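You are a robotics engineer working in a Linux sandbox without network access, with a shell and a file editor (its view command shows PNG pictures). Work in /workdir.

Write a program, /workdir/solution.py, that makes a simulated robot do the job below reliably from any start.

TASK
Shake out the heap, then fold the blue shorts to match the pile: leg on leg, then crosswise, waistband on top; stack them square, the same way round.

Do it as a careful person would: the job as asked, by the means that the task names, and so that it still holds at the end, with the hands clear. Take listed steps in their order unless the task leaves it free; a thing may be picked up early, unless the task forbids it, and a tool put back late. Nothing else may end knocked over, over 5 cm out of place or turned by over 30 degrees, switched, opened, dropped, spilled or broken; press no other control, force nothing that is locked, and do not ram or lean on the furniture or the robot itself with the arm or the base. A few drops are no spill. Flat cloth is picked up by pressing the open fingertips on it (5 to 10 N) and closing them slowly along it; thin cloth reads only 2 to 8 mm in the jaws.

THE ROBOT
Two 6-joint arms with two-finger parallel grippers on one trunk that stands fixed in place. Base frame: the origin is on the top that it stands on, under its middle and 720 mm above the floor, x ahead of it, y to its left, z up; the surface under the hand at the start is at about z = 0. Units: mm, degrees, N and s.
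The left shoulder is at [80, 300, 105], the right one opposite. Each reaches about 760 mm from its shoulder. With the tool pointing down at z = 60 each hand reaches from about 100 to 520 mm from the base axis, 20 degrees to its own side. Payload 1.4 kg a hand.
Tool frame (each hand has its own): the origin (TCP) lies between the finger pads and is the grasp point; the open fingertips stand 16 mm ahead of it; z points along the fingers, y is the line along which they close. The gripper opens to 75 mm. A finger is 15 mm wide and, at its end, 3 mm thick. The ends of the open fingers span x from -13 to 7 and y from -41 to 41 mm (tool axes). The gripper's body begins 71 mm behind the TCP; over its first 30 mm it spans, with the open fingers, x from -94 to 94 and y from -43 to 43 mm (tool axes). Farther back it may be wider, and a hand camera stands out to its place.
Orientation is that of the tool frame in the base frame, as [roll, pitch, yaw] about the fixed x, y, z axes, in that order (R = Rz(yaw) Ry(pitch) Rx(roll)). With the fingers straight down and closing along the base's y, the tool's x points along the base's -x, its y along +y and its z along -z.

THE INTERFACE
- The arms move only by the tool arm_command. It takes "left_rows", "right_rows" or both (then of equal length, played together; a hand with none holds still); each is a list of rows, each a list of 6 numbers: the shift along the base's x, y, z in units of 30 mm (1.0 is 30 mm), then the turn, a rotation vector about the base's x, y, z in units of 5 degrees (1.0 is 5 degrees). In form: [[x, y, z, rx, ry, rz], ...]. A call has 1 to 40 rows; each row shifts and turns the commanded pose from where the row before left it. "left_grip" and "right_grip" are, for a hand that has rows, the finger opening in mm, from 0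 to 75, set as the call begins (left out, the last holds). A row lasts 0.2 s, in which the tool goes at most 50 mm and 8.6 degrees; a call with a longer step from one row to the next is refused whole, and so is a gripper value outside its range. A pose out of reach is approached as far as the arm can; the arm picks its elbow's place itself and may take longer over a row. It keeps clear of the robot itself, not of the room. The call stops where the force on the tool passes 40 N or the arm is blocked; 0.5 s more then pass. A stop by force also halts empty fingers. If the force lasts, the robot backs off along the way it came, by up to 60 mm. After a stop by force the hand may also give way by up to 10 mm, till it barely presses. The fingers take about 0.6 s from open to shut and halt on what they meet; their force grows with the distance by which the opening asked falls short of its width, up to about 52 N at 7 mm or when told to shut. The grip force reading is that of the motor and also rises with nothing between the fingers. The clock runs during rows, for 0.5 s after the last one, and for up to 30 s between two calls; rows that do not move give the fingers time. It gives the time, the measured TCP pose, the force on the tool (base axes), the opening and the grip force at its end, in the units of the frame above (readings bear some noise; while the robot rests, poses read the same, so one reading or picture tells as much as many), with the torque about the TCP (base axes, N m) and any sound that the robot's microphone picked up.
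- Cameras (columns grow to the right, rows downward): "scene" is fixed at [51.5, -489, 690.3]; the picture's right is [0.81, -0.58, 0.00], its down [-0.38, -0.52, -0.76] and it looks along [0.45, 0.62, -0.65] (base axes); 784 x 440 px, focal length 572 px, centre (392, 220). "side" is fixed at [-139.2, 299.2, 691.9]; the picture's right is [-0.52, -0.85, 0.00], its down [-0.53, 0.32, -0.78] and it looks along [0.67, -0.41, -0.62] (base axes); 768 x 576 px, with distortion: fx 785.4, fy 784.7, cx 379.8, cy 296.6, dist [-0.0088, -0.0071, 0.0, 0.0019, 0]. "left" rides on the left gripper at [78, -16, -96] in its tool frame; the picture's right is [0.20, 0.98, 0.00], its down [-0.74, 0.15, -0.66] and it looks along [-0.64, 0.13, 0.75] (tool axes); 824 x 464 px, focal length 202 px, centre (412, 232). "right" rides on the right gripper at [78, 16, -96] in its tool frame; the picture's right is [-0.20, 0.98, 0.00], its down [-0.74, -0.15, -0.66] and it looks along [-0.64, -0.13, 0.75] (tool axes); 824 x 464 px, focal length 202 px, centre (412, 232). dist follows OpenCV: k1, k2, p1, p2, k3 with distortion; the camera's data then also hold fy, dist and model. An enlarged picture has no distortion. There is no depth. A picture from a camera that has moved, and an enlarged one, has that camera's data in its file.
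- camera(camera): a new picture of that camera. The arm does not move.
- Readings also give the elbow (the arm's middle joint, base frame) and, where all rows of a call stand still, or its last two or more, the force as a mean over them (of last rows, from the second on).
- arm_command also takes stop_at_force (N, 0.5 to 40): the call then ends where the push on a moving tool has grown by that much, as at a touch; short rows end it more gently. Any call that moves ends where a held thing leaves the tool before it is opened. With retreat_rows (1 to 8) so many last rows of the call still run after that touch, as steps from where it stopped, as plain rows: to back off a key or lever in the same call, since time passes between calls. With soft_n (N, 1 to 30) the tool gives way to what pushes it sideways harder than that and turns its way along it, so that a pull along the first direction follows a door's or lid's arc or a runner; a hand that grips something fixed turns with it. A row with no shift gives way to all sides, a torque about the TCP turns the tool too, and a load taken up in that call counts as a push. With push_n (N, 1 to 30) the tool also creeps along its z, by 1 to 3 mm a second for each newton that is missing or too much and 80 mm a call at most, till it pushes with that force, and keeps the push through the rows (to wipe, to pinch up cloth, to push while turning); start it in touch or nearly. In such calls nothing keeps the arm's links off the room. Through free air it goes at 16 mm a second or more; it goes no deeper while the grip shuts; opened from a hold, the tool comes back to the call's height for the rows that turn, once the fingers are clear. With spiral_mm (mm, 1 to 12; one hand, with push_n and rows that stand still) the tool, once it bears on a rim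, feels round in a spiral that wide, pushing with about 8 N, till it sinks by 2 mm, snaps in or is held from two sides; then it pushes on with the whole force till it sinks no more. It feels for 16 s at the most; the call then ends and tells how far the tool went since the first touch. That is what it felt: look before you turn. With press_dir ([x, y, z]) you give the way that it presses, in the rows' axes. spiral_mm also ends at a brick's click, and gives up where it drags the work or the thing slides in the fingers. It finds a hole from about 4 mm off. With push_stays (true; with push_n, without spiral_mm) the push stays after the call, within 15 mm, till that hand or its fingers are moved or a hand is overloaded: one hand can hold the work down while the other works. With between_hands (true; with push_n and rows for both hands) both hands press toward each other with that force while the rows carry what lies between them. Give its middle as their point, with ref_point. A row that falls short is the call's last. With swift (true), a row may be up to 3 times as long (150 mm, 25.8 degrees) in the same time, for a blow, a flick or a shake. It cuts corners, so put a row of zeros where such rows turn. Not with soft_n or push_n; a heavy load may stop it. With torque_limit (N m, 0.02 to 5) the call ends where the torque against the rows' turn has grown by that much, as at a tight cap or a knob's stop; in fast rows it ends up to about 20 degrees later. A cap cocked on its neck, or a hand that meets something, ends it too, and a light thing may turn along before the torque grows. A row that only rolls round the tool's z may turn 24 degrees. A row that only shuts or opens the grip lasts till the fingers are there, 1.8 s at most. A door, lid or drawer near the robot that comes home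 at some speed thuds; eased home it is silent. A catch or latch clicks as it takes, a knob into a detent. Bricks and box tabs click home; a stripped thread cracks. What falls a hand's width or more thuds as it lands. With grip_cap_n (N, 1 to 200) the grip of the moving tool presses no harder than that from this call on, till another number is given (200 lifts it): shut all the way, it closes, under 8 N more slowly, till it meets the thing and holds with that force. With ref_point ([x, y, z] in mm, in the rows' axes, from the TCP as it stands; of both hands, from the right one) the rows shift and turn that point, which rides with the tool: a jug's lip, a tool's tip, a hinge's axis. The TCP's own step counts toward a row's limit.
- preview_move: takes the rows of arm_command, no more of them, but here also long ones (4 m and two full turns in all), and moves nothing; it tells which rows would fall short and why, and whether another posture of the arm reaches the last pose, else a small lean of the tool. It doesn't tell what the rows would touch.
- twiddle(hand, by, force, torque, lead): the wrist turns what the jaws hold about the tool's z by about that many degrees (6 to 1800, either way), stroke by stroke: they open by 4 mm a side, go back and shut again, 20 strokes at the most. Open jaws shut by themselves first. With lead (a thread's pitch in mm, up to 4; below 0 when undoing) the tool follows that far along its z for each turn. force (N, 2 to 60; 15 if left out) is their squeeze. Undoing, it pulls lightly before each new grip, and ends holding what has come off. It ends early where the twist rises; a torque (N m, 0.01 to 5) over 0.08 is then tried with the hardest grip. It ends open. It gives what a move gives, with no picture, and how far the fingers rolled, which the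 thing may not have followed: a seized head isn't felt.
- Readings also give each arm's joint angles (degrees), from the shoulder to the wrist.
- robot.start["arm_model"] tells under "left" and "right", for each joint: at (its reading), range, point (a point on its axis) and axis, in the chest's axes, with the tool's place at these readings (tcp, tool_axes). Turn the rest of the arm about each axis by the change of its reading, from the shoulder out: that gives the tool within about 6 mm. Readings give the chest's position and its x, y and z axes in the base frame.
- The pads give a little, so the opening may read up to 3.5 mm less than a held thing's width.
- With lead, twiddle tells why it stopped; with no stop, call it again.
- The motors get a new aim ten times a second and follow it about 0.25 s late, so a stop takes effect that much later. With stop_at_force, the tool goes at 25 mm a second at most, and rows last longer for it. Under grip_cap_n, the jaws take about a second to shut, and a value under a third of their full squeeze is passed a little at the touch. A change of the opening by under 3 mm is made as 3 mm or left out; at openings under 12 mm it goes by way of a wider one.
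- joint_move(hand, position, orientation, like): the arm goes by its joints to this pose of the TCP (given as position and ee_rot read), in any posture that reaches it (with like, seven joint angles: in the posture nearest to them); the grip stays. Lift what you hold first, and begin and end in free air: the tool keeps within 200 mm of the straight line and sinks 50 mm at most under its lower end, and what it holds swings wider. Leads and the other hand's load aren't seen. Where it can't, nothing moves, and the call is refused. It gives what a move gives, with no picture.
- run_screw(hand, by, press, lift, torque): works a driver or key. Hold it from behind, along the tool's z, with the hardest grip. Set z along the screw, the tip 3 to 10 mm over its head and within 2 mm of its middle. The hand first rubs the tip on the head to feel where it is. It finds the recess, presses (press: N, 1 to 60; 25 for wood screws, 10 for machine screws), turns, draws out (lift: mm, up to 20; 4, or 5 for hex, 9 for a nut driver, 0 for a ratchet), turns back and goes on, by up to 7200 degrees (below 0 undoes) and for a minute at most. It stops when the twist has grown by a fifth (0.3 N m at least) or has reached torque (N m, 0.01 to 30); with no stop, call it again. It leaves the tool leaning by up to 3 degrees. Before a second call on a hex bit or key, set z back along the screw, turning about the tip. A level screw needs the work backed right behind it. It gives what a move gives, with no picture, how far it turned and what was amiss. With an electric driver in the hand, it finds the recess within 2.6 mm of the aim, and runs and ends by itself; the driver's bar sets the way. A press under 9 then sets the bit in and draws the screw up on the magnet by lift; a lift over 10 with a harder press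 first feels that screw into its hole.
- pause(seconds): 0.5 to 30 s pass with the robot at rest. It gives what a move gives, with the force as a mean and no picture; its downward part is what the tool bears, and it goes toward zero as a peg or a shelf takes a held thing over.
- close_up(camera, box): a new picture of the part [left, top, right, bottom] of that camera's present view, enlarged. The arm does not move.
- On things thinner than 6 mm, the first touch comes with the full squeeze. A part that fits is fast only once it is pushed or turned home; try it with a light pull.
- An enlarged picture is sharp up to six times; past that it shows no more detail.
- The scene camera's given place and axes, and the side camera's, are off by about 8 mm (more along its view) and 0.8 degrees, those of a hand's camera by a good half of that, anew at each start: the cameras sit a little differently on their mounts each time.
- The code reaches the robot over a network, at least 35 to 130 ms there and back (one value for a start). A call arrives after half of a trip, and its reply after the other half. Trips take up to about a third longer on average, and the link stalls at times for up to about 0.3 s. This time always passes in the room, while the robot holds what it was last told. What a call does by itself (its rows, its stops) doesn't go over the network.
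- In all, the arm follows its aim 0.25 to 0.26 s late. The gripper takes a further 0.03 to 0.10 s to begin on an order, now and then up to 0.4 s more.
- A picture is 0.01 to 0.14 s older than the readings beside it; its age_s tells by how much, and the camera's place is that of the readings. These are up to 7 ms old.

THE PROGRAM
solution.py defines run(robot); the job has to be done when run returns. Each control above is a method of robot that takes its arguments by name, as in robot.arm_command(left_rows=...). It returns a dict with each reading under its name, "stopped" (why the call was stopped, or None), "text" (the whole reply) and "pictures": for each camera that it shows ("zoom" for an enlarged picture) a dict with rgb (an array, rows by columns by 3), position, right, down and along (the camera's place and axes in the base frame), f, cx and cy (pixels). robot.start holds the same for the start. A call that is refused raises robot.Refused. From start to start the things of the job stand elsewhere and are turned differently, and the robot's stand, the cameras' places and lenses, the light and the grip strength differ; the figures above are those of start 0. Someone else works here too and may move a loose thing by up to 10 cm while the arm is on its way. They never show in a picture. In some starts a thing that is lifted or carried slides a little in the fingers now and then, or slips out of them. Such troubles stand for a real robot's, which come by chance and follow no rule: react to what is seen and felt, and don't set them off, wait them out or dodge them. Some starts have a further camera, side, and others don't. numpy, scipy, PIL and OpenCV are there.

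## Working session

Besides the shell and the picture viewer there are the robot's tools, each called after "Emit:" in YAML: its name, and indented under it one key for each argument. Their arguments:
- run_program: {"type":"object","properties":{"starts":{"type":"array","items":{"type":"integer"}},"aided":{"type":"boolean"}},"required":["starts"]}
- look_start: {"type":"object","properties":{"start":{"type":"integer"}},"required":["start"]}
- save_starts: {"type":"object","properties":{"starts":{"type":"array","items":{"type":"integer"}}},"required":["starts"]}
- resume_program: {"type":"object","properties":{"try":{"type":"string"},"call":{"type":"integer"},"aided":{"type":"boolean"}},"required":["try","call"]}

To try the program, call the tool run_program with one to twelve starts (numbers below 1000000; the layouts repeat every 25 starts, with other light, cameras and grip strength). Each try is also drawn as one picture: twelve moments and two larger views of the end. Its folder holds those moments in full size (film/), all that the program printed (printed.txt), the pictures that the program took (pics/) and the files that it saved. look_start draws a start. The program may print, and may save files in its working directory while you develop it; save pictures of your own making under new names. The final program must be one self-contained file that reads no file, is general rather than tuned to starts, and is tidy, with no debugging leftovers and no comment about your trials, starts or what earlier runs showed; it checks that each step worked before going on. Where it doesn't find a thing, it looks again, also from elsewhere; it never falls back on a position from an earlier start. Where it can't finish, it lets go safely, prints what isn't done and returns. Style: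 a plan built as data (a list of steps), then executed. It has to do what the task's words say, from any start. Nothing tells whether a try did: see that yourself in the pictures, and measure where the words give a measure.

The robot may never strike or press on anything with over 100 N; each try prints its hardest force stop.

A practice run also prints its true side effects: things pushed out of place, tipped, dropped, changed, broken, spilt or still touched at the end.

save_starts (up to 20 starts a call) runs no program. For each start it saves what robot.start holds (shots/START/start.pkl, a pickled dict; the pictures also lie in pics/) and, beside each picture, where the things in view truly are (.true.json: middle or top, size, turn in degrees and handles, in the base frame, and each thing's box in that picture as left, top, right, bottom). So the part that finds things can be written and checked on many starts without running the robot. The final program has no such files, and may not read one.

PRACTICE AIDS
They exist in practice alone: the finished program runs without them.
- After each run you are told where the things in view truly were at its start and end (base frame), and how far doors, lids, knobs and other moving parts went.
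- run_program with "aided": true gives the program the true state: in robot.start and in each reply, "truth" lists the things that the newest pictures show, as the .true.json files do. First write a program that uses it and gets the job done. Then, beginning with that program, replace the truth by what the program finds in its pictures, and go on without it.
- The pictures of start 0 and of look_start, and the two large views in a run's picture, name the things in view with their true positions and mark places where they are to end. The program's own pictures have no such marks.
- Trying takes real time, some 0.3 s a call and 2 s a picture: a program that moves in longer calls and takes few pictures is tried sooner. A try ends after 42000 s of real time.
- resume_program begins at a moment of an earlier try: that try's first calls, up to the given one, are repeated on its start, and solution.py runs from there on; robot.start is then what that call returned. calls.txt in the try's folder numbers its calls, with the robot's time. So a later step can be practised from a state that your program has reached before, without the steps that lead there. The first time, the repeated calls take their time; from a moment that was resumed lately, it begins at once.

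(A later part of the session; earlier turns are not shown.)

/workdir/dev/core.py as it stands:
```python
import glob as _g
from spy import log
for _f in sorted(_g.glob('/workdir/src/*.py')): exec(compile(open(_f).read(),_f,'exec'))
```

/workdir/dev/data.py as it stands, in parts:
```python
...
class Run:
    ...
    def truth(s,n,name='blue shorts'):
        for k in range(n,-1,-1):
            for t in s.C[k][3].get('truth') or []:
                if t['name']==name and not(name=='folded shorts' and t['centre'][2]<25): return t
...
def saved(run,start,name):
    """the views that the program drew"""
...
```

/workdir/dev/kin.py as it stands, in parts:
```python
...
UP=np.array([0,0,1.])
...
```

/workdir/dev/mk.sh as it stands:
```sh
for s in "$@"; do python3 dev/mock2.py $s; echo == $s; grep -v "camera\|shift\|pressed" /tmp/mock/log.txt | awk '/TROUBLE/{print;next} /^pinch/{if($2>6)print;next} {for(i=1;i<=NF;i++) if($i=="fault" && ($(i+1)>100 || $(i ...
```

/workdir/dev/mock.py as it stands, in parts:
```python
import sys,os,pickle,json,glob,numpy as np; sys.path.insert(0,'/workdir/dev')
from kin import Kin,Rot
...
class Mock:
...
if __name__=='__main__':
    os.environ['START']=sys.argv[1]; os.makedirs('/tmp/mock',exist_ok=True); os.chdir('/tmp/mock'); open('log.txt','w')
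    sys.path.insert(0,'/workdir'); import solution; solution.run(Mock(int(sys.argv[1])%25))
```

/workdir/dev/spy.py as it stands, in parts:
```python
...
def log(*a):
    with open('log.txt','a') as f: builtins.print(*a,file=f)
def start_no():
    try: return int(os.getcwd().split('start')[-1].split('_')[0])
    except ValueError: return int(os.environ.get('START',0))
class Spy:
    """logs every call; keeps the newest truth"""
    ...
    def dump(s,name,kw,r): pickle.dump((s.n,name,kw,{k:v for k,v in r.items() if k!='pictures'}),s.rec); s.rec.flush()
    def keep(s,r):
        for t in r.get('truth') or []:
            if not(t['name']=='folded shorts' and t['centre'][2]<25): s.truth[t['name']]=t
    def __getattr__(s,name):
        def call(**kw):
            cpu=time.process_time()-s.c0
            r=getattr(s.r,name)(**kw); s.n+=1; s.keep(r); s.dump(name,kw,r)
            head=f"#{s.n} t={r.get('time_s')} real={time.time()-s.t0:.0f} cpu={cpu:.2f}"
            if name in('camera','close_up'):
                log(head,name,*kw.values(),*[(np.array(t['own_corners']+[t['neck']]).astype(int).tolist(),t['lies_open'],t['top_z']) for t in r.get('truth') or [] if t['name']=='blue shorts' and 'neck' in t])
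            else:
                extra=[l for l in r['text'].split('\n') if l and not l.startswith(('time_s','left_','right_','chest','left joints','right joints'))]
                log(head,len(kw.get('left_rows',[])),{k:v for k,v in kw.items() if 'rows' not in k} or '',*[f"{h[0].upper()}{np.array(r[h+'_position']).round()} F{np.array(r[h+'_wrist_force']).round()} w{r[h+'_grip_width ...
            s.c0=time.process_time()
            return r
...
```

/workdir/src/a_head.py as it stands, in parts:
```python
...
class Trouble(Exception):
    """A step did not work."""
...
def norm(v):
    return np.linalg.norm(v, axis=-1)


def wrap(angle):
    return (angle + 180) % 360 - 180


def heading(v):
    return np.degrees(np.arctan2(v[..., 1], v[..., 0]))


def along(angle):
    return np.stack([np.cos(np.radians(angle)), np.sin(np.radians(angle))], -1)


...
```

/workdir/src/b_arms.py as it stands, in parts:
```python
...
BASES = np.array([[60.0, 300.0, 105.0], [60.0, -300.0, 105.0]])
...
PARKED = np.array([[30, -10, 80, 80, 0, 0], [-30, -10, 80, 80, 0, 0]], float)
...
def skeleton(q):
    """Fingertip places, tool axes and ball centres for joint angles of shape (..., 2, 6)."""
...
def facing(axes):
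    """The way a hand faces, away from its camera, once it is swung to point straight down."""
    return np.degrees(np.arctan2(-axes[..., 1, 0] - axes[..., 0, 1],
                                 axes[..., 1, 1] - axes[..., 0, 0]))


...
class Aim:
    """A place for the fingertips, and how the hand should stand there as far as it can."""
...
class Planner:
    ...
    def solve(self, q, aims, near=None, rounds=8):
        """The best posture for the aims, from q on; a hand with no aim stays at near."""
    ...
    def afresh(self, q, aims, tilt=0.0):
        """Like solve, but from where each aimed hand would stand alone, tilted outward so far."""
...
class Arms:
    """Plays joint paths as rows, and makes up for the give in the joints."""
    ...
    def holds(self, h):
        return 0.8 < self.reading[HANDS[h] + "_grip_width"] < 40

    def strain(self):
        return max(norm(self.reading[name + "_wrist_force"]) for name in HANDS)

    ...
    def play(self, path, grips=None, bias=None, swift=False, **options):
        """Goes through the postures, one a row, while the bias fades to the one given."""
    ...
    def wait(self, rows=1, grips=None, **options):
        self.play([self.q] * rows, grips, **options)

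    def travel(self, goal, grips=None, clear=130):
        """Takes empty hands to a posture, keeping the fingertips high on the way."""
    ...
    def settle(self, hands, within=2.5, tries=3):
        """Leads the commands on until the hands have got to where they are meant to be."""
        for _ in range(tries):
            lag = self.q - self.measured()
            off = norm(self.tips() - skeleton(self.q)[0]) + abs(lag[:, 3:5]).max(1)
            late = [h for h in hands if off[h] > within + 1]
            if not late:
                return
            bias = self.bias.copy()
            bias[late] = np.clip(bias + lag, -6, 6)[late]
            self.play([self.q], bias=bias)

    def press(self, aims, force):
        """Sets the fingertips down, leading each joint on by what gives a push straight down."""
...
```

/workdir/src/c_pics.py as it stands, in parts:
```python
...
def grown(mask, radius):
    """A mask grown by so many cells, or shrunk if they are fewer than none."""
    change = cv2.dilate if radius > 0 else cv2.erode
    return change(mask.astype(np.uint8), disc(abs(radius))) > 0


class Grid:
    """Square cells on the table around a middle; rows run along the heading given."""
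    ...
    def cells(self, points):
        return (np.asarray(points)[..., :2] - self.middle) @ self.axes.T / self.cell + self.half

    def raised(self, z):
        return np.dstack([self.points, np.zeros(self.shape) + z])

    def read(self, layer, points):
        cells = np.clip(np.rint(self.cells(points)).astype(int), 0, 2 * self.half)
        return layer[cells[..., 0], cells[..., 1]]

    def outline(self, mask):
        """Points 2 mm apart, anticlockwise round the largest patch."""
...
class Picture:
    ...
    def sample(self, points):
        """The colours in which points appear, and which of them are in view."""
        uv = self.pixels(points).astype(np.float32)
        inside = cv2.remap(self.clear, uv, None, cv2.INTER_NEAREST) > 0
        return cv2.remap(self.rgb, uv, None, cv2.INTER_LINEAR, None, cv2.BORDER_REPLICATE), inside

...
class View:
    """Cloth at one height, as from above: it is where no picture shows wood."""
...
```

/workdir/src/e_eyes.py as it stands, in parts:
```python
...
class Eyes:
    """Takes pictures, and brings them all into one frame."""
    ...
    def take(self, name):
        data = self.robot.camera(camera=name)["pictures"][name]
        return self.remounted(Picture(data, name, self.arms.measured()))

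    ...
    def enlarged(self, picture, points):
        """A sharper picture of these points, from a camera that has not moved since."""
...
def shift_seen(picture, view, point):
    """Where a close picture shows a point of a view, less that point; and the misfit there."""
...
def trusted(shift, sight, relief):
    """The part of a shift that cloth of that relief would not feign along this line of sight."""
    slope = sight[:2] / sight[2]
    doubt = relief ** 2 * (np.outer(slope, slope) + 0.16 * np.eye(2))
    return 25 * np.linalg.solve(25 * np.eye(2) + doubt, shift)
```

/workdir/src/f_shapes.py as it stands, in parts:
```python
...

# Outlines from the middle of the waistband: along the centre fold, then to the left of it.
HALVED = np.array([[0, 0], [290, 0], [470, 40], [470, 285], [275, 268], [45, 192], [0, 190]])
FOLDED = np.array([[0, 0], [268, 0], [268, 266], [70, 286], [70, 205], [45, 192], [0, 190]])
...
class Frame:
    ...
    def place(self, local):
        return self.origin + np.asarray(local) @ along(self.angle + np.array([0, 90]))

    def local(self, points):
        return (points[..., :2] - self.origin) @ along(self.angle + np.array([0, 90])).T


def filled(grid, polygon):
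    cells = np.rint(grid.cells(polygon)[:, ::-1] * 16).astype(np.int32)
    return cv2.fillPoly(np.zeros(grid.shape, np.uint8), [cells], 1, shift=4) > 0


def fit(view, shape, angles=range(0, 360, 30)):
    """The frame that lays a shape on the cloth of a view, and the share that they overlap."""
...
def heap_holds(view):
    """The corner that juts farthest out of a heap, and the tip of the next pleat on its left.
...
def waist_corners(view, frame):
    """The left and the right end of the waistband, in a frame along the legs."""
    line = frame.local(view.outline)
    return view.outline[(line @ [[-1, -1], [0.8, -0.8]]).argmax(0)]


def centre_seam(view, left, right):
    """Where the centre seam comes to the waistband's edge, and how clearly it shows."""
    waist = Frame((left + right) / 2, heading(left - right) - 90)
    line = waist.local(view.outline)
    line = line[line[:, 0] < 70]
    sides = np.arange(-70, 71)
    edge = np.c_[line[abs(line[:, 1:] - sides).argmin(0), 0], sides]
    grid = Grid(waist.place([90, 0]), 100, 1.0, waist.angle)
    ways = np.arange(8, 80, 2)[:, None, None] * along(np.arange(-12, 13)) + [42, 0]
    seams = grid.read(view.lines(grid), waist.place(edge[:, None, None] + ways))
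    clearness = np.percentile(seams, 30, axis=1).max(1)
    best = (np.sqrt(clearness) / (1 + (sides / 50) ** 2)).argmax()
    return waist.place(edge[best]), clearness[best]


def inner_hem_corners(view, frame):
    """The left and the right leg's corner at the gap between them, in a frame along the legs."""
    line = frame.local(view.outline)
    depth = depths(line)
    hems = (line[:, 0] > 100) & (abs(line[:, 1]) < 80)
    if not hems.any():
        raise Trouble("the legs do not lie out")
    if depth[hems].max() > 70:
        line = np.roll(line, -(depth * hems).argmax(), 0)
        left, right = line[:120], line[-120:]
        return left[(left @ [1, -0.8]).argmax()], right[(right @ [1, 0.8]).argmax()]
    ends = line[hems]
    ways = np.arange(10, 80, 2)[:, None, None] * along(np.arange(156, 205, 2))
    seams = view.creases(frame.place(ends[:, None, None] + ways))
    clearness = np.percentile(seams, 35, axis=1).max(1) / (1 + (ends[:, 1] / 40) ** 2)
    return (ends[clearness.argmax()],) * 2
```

View /workdir/view/a.jpg

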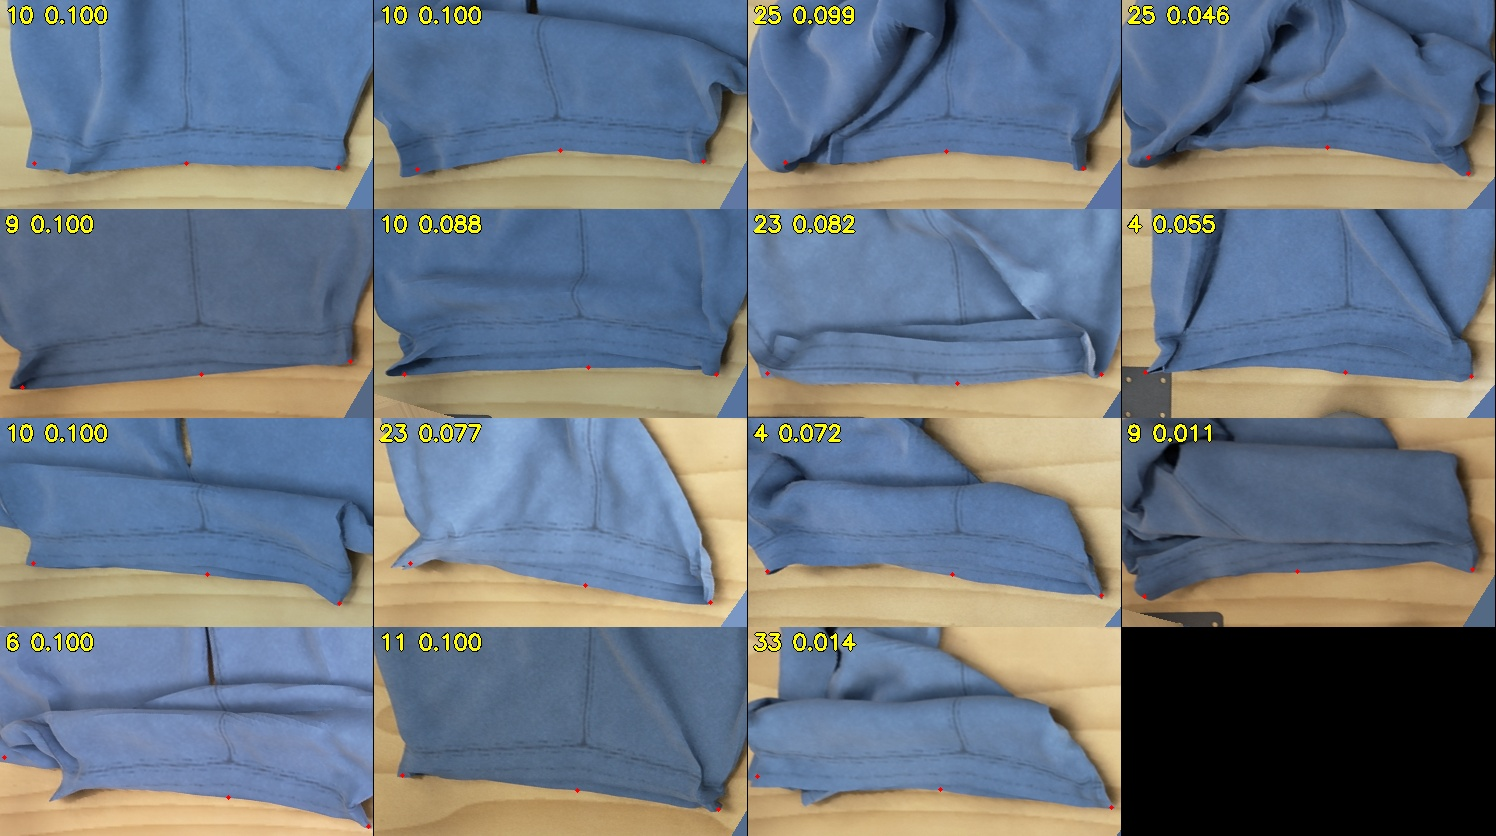

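```bash
cd /workdir && cat > src/g_hands.py <<'E'
# ---------------------------------------------------------------------------- handling cloth

@dataclass
class Pinch:
    point: np.ndarray
    ridge: float           # heading of the ridge that the jaws are to raise
    opening: float
    turn: float = 0.0      # by how much the hand will turn afterwards
    lean: tuple = (0, 0)
    relief: float = 4.0    # how far the cloth may stand up there


def moved(aims, shift):
    return {h: replace(aim, point=aim.point + shift) for h, aim in aims.items()}


def drawn_back(aims, height):
    return {h: replace(aim, point=aim.point - height * at(aim.lean, -1)) for h, aim in aims.items()}


class Hands:
    """Pinches, carries, shakes and lets go of cloth."""

    def __init__(self, arms, eyes):
        self.arms, self.eyes, self.planner = arms, eyes, arms.planner
        self.held = {}   # for each hand that holds cloth, where in the view it took it
        self.twist = {}  # each hand's yaw against the line from the right hand to the left one

    def stance(self, pinches):
        """The cost, the posture and the aims of the best way to make these pinches."""
        kept = {h: self.arms.aim(h) for h in self.held if h not in pinches}
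        rest = np.array([self.arms.q[h] if h in kept else PARKED[h] for h in (0, 1)])
        ways = []
        for tilt, *flips in itertools.product((0, 35), *[(0, 180)] * len(pinches)):
            aims = {h: Aim(at(p.point, 0), wrap(p.ridge + flip), 1, p.lean)
                    for (h, p), flip in zip(pinches.items(), flips)}
            q = self.planner.solve(self.planner.afresh(rest, aims, tilt), {**aims, **kept}, rest)
            faults, wishes = self.planner.cost(q, aims)
            rolls = sum(((q[h, 5] - p.turn / 2) / 60) ** 2 for h, p in pinches.items())
            ways.append((5 * faults + wishes + rolls, q, aims, kept))
        return min(ways, key=lambda way: way[0])

    def pinch(self, view, pinches, lift=40):
        arms, shifts = self.arms, {}
        cost, q, aims, kept = self.stance(pinches)
        log("pinch", round(cost, 1), q.round().tolist(), {h: (a.point.round(), round(a.yaw), round(facing(skeleton(q)[1][h]))) for h, a in aims.items()})
        if cost > 150:
            raise Trouble("the cloth is out of reach")
        arms.travel(self.planner.solve(q, {**kept, **drawn_back(aims, 55)}),
                    {h: float(p.opening) for h, p in pinches.items()})
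        arms.settle(aims, 6, 1)
        for h, p in pinches.items():
            picture = self.eyes.take(HANDS[h])
            shift, misfit = shift_seen(picture, view, p.point)
            shifts[h] = trusted(shift, at(p.point, 0) - picture.place, p.relief)
            log("shift", h, shift, shifts[h], round(float(misfit), 3))
            if misfit > 0.22:
                raise Trouble("the cloth no longer lies where it was seen")
            aims[h].point = at(p.point + shifts[h], 0)
        arms.carry([{**kept, **drawn_back(aims, 25)}], 25, keep_bias=True)
        arms.settle(aims, 3, 2)
        arms.press(aims, 6)
        log("pressed", {h: arms.tips()[h] - aims[h].point for h in aims})
        arms.wait(1, dict.fromkeys(aims, 0), grip_cap_n=50)
        log("shut", {h: arms.tips()[h] - aims[h].point for h in aims})
        for h in aims: self.eyes.take(HANDS[h])  # log
        for h, aim in aims.items():
            aim.point = at(arms.tips()[h], lift)
            self.held[h] = aim.point[:2] - shifts[h]
        self.carry([{**kept, **aims}], 30)
        tips = arms.tips()
        self.twist = {h: arms.aim(h).yaw - heading(tips[0] - tips[1]) for h in (0, 1)}

    def check(self):
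        for h in self.held:
            if not self.arms.holds(h):
                raise Trouble(f"the {HANDS[h]} hand holds no cloth")

    def carry(self, stops, step=40):
        self.arms.carry(stops, step)
        self.check()

    def span(self):
        return norm(np.subtract(*self.arms.tips()))

    def both(self, middle, span, angle=90.0, lean=(0, 0)):
        """Aims for both hands, the left one lying at that heading from the right one."""
        half = at(along(angle) * span / 2, 0)
        return {h: Aim(middle + side * half, self.twist[h] + angle, lean=lean)
                for h, side in enumerate((1, -1))}

    def shake(self, aims, times, stroke):
        top = self.arms.q
        low = self.planner.solve(top, moved(aims, stroke), rounds=15)
        self.arms.play([low, low, top, top] * times, swift=True)
        self.check()

    def release(self, opening=45, strokes=None):
        """Opens the jaws and lifts them, after a stroke that smooths out what they gathered."""
        aims, self.held = {h: self.arms.aim(h) for h in self.held}, {}
        if aims:
            self.arms.wait(1, dict.fromkeys(aims, opening))
            for h, stroke in enumerate(strokes or []):
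                aims[h].point = aims[h].point + stroke
            self.arms.carry([aims, moved(aims, 65 * UP)], keep_bias=True)


E
cat > src/h_job.py <<'E'
# ---------------------------------------------------------------------------- the job

WAIST = 375.0  # the width of the flat waistband
FOLD = 252.0   # from the waistband's edge to where the crosswise fold is held


class Job:
    """The steps of the job. Each ends with a look at the shorts, to see that it worked."""

    def __init__(self, robot):
        self.arms = Arms(robot)
        self.eyes = Eyes(robot, self.arms)
        self.hands = Hands(self.arms, self.eyes)
        self.pile = self.desk = self.grid = self.barred = self.view = None

    def survey(self):
        pictures = self.eyes.survey()
        self.pile, overlap = fit(View(Grid((250, -100), (500, 700), 3.0), pictures, 40), FOLDED)
        log("pile", self.pile, overlap)
        middle = self.pile.place([136, 145])
        self.arms.planner.bumps[2:] = [(middle, 180, 45)]
        self.desk = Frame(np.array([0, middle[1] + 410]), 0)
        self.far = middle[0] + 210
        self.grid = Grid(self.desk.place([400, 0]), (340, 360), 2.0)
        self.barred = grown(filled(self.grid, self.pile.place(FOLDED)), 14)
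        self.see(pictures[-2:])

    def see(self, pictures):
        line = View(self.grid, pictures, barred=self.barred).outline
        box = np.array([at(point, z) for point in line[::5] for z in (0, 40)])
        self.view = View(self.grid, [self.eyes.enlarged(p, box) for p in pictures],
                         barred=self.barred)

    def look(self):
        self.see(self.eyes.look(LOOKS[0]))

    def shake_and_lay(self, span, way):
        """Shakes the shorts between the hands, and lays them down along a way of (x, z)."""
        hands, y = self.hands, self.desk.origin[1]
        top = hands.both([400, y, 570], span)
        hands.carry([hands.both([330, self.arms.tips()[:, 1].mean(), 300],
                                (hands.span() + span) / 2), top], 60)
        hands.shake(top, 3, (50, 0, -90))
        log("span", hands.span())
        span = min(span, hands.span() + 12)
        hands.carry([hands.both([x, y, z], span) for x, z in [(620, 470), (480, 370), *way]], 45)
        hands.release()
        self.look()

    def shake_out(self):
        (corner, outward), (pleat, forth) = heap_holds(self.view)
        self.draw("heap", [corner, pleat])  # log
        self.hands.pinch(self.view, {0: Pinch(pleat - 12 * forth + self.V["side"] * along(heading(forth) + 90), heading(forth), 38,
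                                              lean=-0.35 * forth, relief=20)}, lift=12)
        aside = self.arms.aim(0).point + at(40 * along(heading(forth) - 50), 0)
        self.hands.carry([{0: replace(self.arms.aim(0), point=aside, lean=(0, -0.4))}], 30)
        self.hands.pinch(self.view, {1: Pinch(corner - 13 * outward, heading(outward), 50,
                                              lean=-0.3 * outward, relief=3)})
        self.hands.twist = {h: np.clip(wrap(self.arms.aim(h).yaw), -60, 60) - 90 for h in (0, 1)}
        self.shake_and_lay(315, [(330, 190), (250, 70), (200, 14)])

    def spread(self, corners=None):
        corners = waist_corners(self.view, self.desk) if corners is None else corners
        self.hands.pinch(self.view, {h: Pinch(corners[h] + [12, -10 * side], -self.V["corner"] * side, 40)
                                     for h, side in enumerate((1, -1))})
        self.shake_and_lay(360, [(330, 300), (240, 285), (250, 245), (345, 160), (215, 25), (165, 14)])

    def pair_legs(self):
        left, right = self.desk.place(inner_hem_corners(self.view, self.desk))
        log("I", left, right)
        if abs(left - right)[0] < 18 and norm(left - right) < 45:
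            return
        self.hands.pinch(self.view, {0: Pinch(left + [-14, 10], -20, 40)}, lift=20)
        goal = self.arms.aim(0).point + at(right - left + [0, 20], -8)
        self.hands.carry([{0: replace(self.arms.aim(0), point=goal)}])
        self.arms.settle([0], 4, 1)
        self.hands.release(30)
        self.look()

    def fold_lengthwise(self):
        hands = self.hands
        ends = waist_corners(self.view, self.desk)
        middle, clearness = waist_middle(self.view, *ends)
        left, right = self.desk.place(inner_hem_corners(self.view, self.desk))
        self.draw("MI", [middle, left, right])  # log
        jaws = left - right + [0, 42]
        yaw = self.V["myaw"]
        hands.pinch(self.view, {
            0: Pinch(middle + [10, 6 / np.tan(np.radians(yaw))], yaw, 50, -200 if yaw > 0 else 90),
            1: Pinch((left + right) / 2 - [14, 0], heading(jaws) - 90, min(75, norm(jaws)), -80)})
        tips, y = self.arms.tips(), self.desk.origin[1] + 25
        top = hands.both([390, y, 390], 445)
        hands.carry([hands.both([370, tips[:, 1].mean(), 200], hands.span() + 50,
                                heading(tips[0] - tips[1]) % 360 - 25),
                     hands.both([380, y, 330], 410, 120), top], 50)
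        hands.shake(top, 2, (30, 0, -60))
        log("span", hands.span())
        span = min(445, hands.span() + 15)
        for c in HANDS: self.eyes.take(c)  # log
        lane = Frame(self.desk.place([np.clip(self.far - 320, 215, 250), -5]), 12)
        way = [(390, 300), (390, 150), (90, 100)] if self.V["iron"] else [(370, 300), (195, 180), (65, 60)]
        hands.carry([hands.both(at(lane.place([x, 0]), z), span, 102, (self.V["lean"], 0.1))
                     for x, z in way + [(0, 14)]], 45)
        hands.release(25, [(-35, -7, 8)] * 2)
        self.look()

    def fold_onto_pile(self):
        hands, pile = self.hands, self.pile
        shorts, overlap = fit(self.view, HALVED, [-78])
        cloth = shorts.local(self.view.points)
        row = cloth[abs(cloth[:, 0] - FOLD) < 10, 1]
        inset = self.V["open"] / 2 - 9
        ends = shorts.place([[FOLD, row.max() - inset], [FOLD, row.min() + inset]])
        log("halved", shorts, overlap, row.min(), row.max())
        self.draw(f"half{overlap * 100:.0f}", ends, [shorts.place(HALVED)])  # log
        if overlap < 0.8:
            raise Trouble("the legs do not lie on each other")
        across = along(shorts.angle + 90)
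        hands.pinch(self.view, {h: Pinch(ends[h], shorts.angle, self.V["open"], 80, -side * self.V["dip"] * across)
                                for h, side in enumerate((1, -1))})
        grips = shorts.local(np.array([hands.held[0], hands.held[1]]))
        log("grips", grips)
        (length, side), span = grips.mean(0), norm(grips[0] - grips[1])
        angle = heading(grips[0] - grips[1])

        def over_pile(ahead, z):
            return hands.both(at(pile.place([ahead, side]), z), span, pile.angle + angle)

        first = next(s for s in range(-15, 200, 5)
                     if norm(pile.place([s, grips[1, 1]]) - BASES[1, :2]) > 178)
        hands.carry([hands.both(at(ends.mean(0), 300), span, shorts.angle + angle + 10),
                     hands.both(at(self.desk.place([300, -240]), length + 105), span, pile.angle + 70),
                     over_pile(first + 10, length + 85)], 45)
        for c in HANDS: self.eyes.take(c)  # log
        hands.carry([over_pile(first, length + 50), over_pile(length - 45, 95),
                     over_pile(length, 60)], 30)
        self.arms.settle((0, 1), 4, 2)
        log("placed", pile.local(self.arms.tips()), self.arms.tips()[:, 2])
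        for c in HANDS: self.eyes.take(c)  # log
        hands.release(*([25, [at(s * 25 * along(pile.angle + 90), 0) for s in (1, -1)]] if self.V["brush"] else [45]))


E
python3 - <<'E'
s=open('/workdir/src/f_shapes.py').read()
s=s.replace('''def centre_seam(view, left, right):
    """Where the centre seam comes to the waistband's edge, and how clearly it shows."""''','''def waist_middle(view, left, right):
    """The middle of the waistband's edge, and how clearly the centre seam shows beyond it.

    As far as an end of the waistband may be tucked in, the seam tells where its middle is.
    """''').replace('''    return waist.place(edge[best]), clearness[best]''','''    tucked = max(0, int(WAIST - norm(left - right)) // 2)
    return waist.place(edge[np.clip(best, 70 - tucked, 70 + tucked)]), clearness[best]''')
s=s.replace("# Outlines from the middle","WAIST = 370.0  # the width of the flat waistband\n# Outlines from the middle").replace("hems = (line[:, 0] > 100) &","hems = (line[:, 0] > 280) &")
open('/workdir/src/f_shapes.py','w').write(s)
s=open('/workdir/src/h_job.py').read().replace("WAIST = 375.0  # the width of the flat waistband\n","")
open('/workdir/src/h_job.py','w').write(s)
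s=open('/workdir/src/b_arms.py').read().replace("            if not late:\n","            if not late or self.strain() > 12:\n")
open('/workdir/src/b_arms.py','w').write(s)
E
cat > dev/exp.py <<'E'
from core import *
from spy import *
def show(g,rgb): return np.ascontiguousarray(rgb[::-1,::-1,::-1])
def px(g,p): return (2*g.half-g.cells(p))[...,::-1].round().astype(np.int32)
class Exp(Job):
    def __init__(s,robot): s.r=Spy(robot); s.k=0; super().__init__(s.r)
    def draw(s,name,pts=(),polys=(),v=None):
        v=v or s.view; g=v.grid; A=[p.sample(g.raised(v.z)) for p in v.pictures]; w=np.array([ok*(1+(p.sort(g.raised(v.z))!=0))/(300+norm(g.points-p.place[:2])) for p,(c,ok) in zip(v.pictures,A)])
        im=show(g,np.choose(w.argmax(0)[...,None],[c for c,ok in A])*(w.max(0)>0)[...,None])
        for P in polys: cv2.polylines(im,[px(g,np.array(P))],True,(0,255,255),1)
        for p in pts: cv2.circle(im,tuple(int(c) for c in px(g,p)),2,(0,0,255),-1)
        if 'blue shorts' in s.r.truth:
            for i,p in enumerate(s.oc()): cv2.putText(im,'0123n'[i],tuple(int(c) for c in px(g,p)+[-3,4]),0,.35,(255,255,255),1)
        cv2.putText(im,f'{start_no()} {name} #{s.r.n}',(3,16),0,.55,(0,255,255),2); cv2.imwrite(f'v{s.k:02d}_{name}.jpg',im); s.k+=1
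        pickle.dump((s.r.n,g.middle,g.half*g.cell,v.z,[(p.place,p.axes) for p in v.pictures]),open(f'v{s.k-1:02d}_{name}.pkl','wb'))
    def oc(s): t=s.r.truth['blue shorts']; return np.array(t['own_corners']+[t['neck']])
    def end(s):
        pics=s.eyes.look(LOOKS[2]); g=Grid(s.pile.place([136,145]),(204,216),1.2,s.pile.angle); v=View(g,[s.eyes.enlarged(pics[1],g.raised(50)[::20,::20].reshape(-1,3))],50); s.draw('end',[],[s.pile.place(FOLDED)],v); s.eyes.take('scene')
E
cat > solution.py <<'E'
import sys; sys.path.insert(0,'/workdir/dev')
from exp import *
STARTS=[102,103,108,112,114,115,116,117,118,119,124,110]
def run(robot):
    k=STARTS.index(start_no()); j=Exp(robot)
    j.V=dict(side=[0,6][k%2],corner=[0,45][k//2%2],myaw=[58,-80][k//3%2],iron=(k+k//2)%2,lean=[.6,1.][k//6],open=[36,46][k%2],dip=[0,.12][k//2%2],brush=k//3%2); log('VARIANT',j.V)
    def attempt(f,*a):
        try: f(*a); return True
        except Trouble as t: log('TROUBLE',t); print(t); j.hands.release(); j.look()
    j.survey(); attempt(j.shake_out) or attempt(j.shake_out)
    for n in range(4):
        oc=j.oc()[:,:2]; ends=waist_corners(j.view,j.desk); j.draw(f'spread{n}',ends)
        if n and norm(oc[2]-oc[3])>300 and norm(oc[0]-oc[1])>330: break
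        if n==3: return
        if norm(ends[0]-oc[2])>70 or norm(ends[0]-oc[1])<150: ends[0]=j.view.outline[norm(j.view.outline-oc[2]).argmin()]; log('AID')
        attempt(j.spread,ends)
    attempt(j.pair_legs)
    attempt(j.fold_lengthwise) and attempt(j.fold_onto_pile) and j.end()
E
cat > dev/mock2.py <<'E'
# kinematic dry run with drawn cloth
import sys,os; sys.path.insert(0,'/workdir/dev'); sys.path.insert(0,'/workdir')
from mock import *; import exp,core; from core import *; from data import saved
os.environ['START']=sys.argv[1]; os.makedirs('/tmp/mock',exist_ok=True); os.chdir('/tmp/mock'); open('log.txt','w')
m=Mock(int(sys.argv[1])%25)
class Fake:
    def __init__(s,P): s.P=np.array(P,float); s.place=np.zeros(3); s.axes=np.eye(3)
    def sort(s,pts): return 2*filled(s.g,s.P).astype(np.float32)-1
    def lines(s,pts): return np.zeros(pts.shape[:2])+.1
def fake(e,P): f=Fake(P); f.g=e.grid; return View(e.grid,[f])
def survey(s):
    t=s.r.truth['folded shorts']; s.pile=Frame(Frame(np.array(t['centre'][:2]),t['yaw']-90).place([-136,-145]),t['yaw']-90); c=s.pile.place([136,145])
    s.arms.planner.bumps[2:]=[(c,180,45)]; s.far=c[0]+210; s.desk=Frame(np.array([0,c[1]+410]),0); s.grid=Grid(s.desk.place([400,0]),(340,360),2.); s.arms.travel(LOOKS[0])
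    v=saved('012',25,'heap')[0]; F=lambda oc:Frame(np.array(oc[3][:2]),heading(np.subtract(oc[2],oc[3])))
    s.view=fake(s,F(s.oc()).place(F(v.R.truth(v.n)['own_corners']).local(v.outline)))
def look(s):
    t=s.arms.tips()[:,:2]; s.arms.travel(LOOKS[0],{0:75,1:75}); f=Frame(t.mean(0),heading(t[0]-t[1])-90); T=s.r.truth['blue shorts']
    if abs(f.angle)<5:
        T['own_corners']=[list(p)+[0] for p in f.place([[300,-250],[300,250],[0,180],[0,-180]])]; T['neck']=list(f.origin)+[0]; L=300
        s.view=fake(s,f.place([[-10,-175],[L,-250],[L,-15],[L-100,0],[L,15],[L,250],[-10,175]]))
    else: s.view=fake(s,Frame(t[0]+[20,25],-80).place(HALVED))
exp.Exp.survey=survey; exp.Exp.look=look; exp.Exp.draw=lambda *a:0; core.shift_seen=lambda *a:(np.zeros(2),0); exp.Exp.end=lambda *a:0
import solution; solution.run(m)
E
sed -i 's/camera\\|shift\\|pressed/camera\\|shift\\|pressed\\|shut/' dev/mk.sh; sh dev/mk.sh 102 103 108 112 114 115 116 117 118 119 124 110
```

```text
== 102
pinch 6.9 [[22.0, 8.0, 125.0, 62.0, 23.0, 24.0], [73.0, 65.0, 30.0, 77.0, 21.0, 75.0]] {1: (array([245., 203.,   0.]), 2, -4)}
== 103
== 108
== 112
== 114
== 115
== 116
#51 t=86.6 real=6 cpu=0.47 28 {'swift': True} L[199. 370.  29.]  w4 R[286. -70.  27.]  w4  fault 0.0 jump 30 q [[32, -30, 148, 52, 18, 63], [51, -9, 145, 16, 24, 108]]
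== 117
pinch 6.9 [[21.0, 22.0, 110.0, 69.0, 28.0, 39.0], [71.0, 66.0, 30.0, 67.0, 31.0, 57.0]] {1: (array([303., 208.,   0.]), -2, 9)}
pinch 7.0 [[-56.0, -15.0, 142.0, 61.0, -17.0, -115.0], [55.0, 67.0, 30.0, 54.0, 28.0, 41.0]] {0: (array([165., 170.,   0.]), 58, 58), 1: (array([452., 164.,   0.]), 0, 7)}
== 118
== 119
== 124
== 110
```

```bash
cd /workdir && ls && cat solution.py && wc -l src/*.py dev/*.py
```

```text
dev
pics
runs
shots
solution.py
src
start0
view
import sys; sys.path.insert(0,'/workdir/dev')
from exp import *
STARTS=[102,103,108,112,114,115,116,117,118,119,124,110]
def run(robot):
    k=STARTS.index(start_no()); j=Exp(robot)
    j.V=dict(side=[0,6][k%2],corner=[0,45][k//2%2],myaw=[58,-80][k//3%2],iron=(k+k//2)%2,lean=[.6,1.][k//6],open=[36,46][k%2],dip=[0,.12][k//2%2],brush=k//3%2); log('VARIANT',j.V)
    def attempt(f,*a):
        try: f(*a); return True
        except Trouble as t: log('TROUBLE',t); print(t); j.hands.release(); j.look()
    j.survey(); attempt(j.shake_out) or attempt(j.shake_out)
    for n in range(4):
        oc=j.oc()[:,:2]; ends=waist_corners(j.view,j.desk); j.draw(f'spread{n}',ends)
        if n and norm(oc[2]-oc[3])>300 and norm(oc[0]-oc[1])>330: break
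        if n==3: return
        if norm(ends[0]-oc[2])>70 or norm(ends[0]-oc[1])<150: ends[0]=j.view.outline[norm(j.view.outline-oc[2]).argmin()]; log('AID')
        attempt(j.spread,ends)
    attempt(j.pair_legs)
    attempt(j.fold_lengthwise) and attempt(j.fold_onto_pile) and j.end()
   58 src/a_head.py
  261 src/b_arms.py
  152 src/c_pics.py
  123 src/d_cal.py
   81 src/e_eyes.py
  114 src/f_shapes.py
  107 src/g_hands.py
  141 src/h_job.py
   46 dev/cal1.py
   34 dev/cal2.py
    3 dev/core.py
   53 dev/data.py
   18 dev/exp.py
   10 dev/hov.py
   41 dev/kin.py
   21 dev/looksearch.py
   30 dev/m.py
    9 dev/m2.py
   37 dev/mock.py
   23 dev/mock2.py
   93 dev/rig.py
   12 dev/sheet.py
   28 dev/spy.py
   17 dev/survey.py
   18 dev/survey2.py
    8 dev/t.py
   24 dev/tops.py
   16 dev/vis.py
    6 dev/vs.py
 1584 total
```

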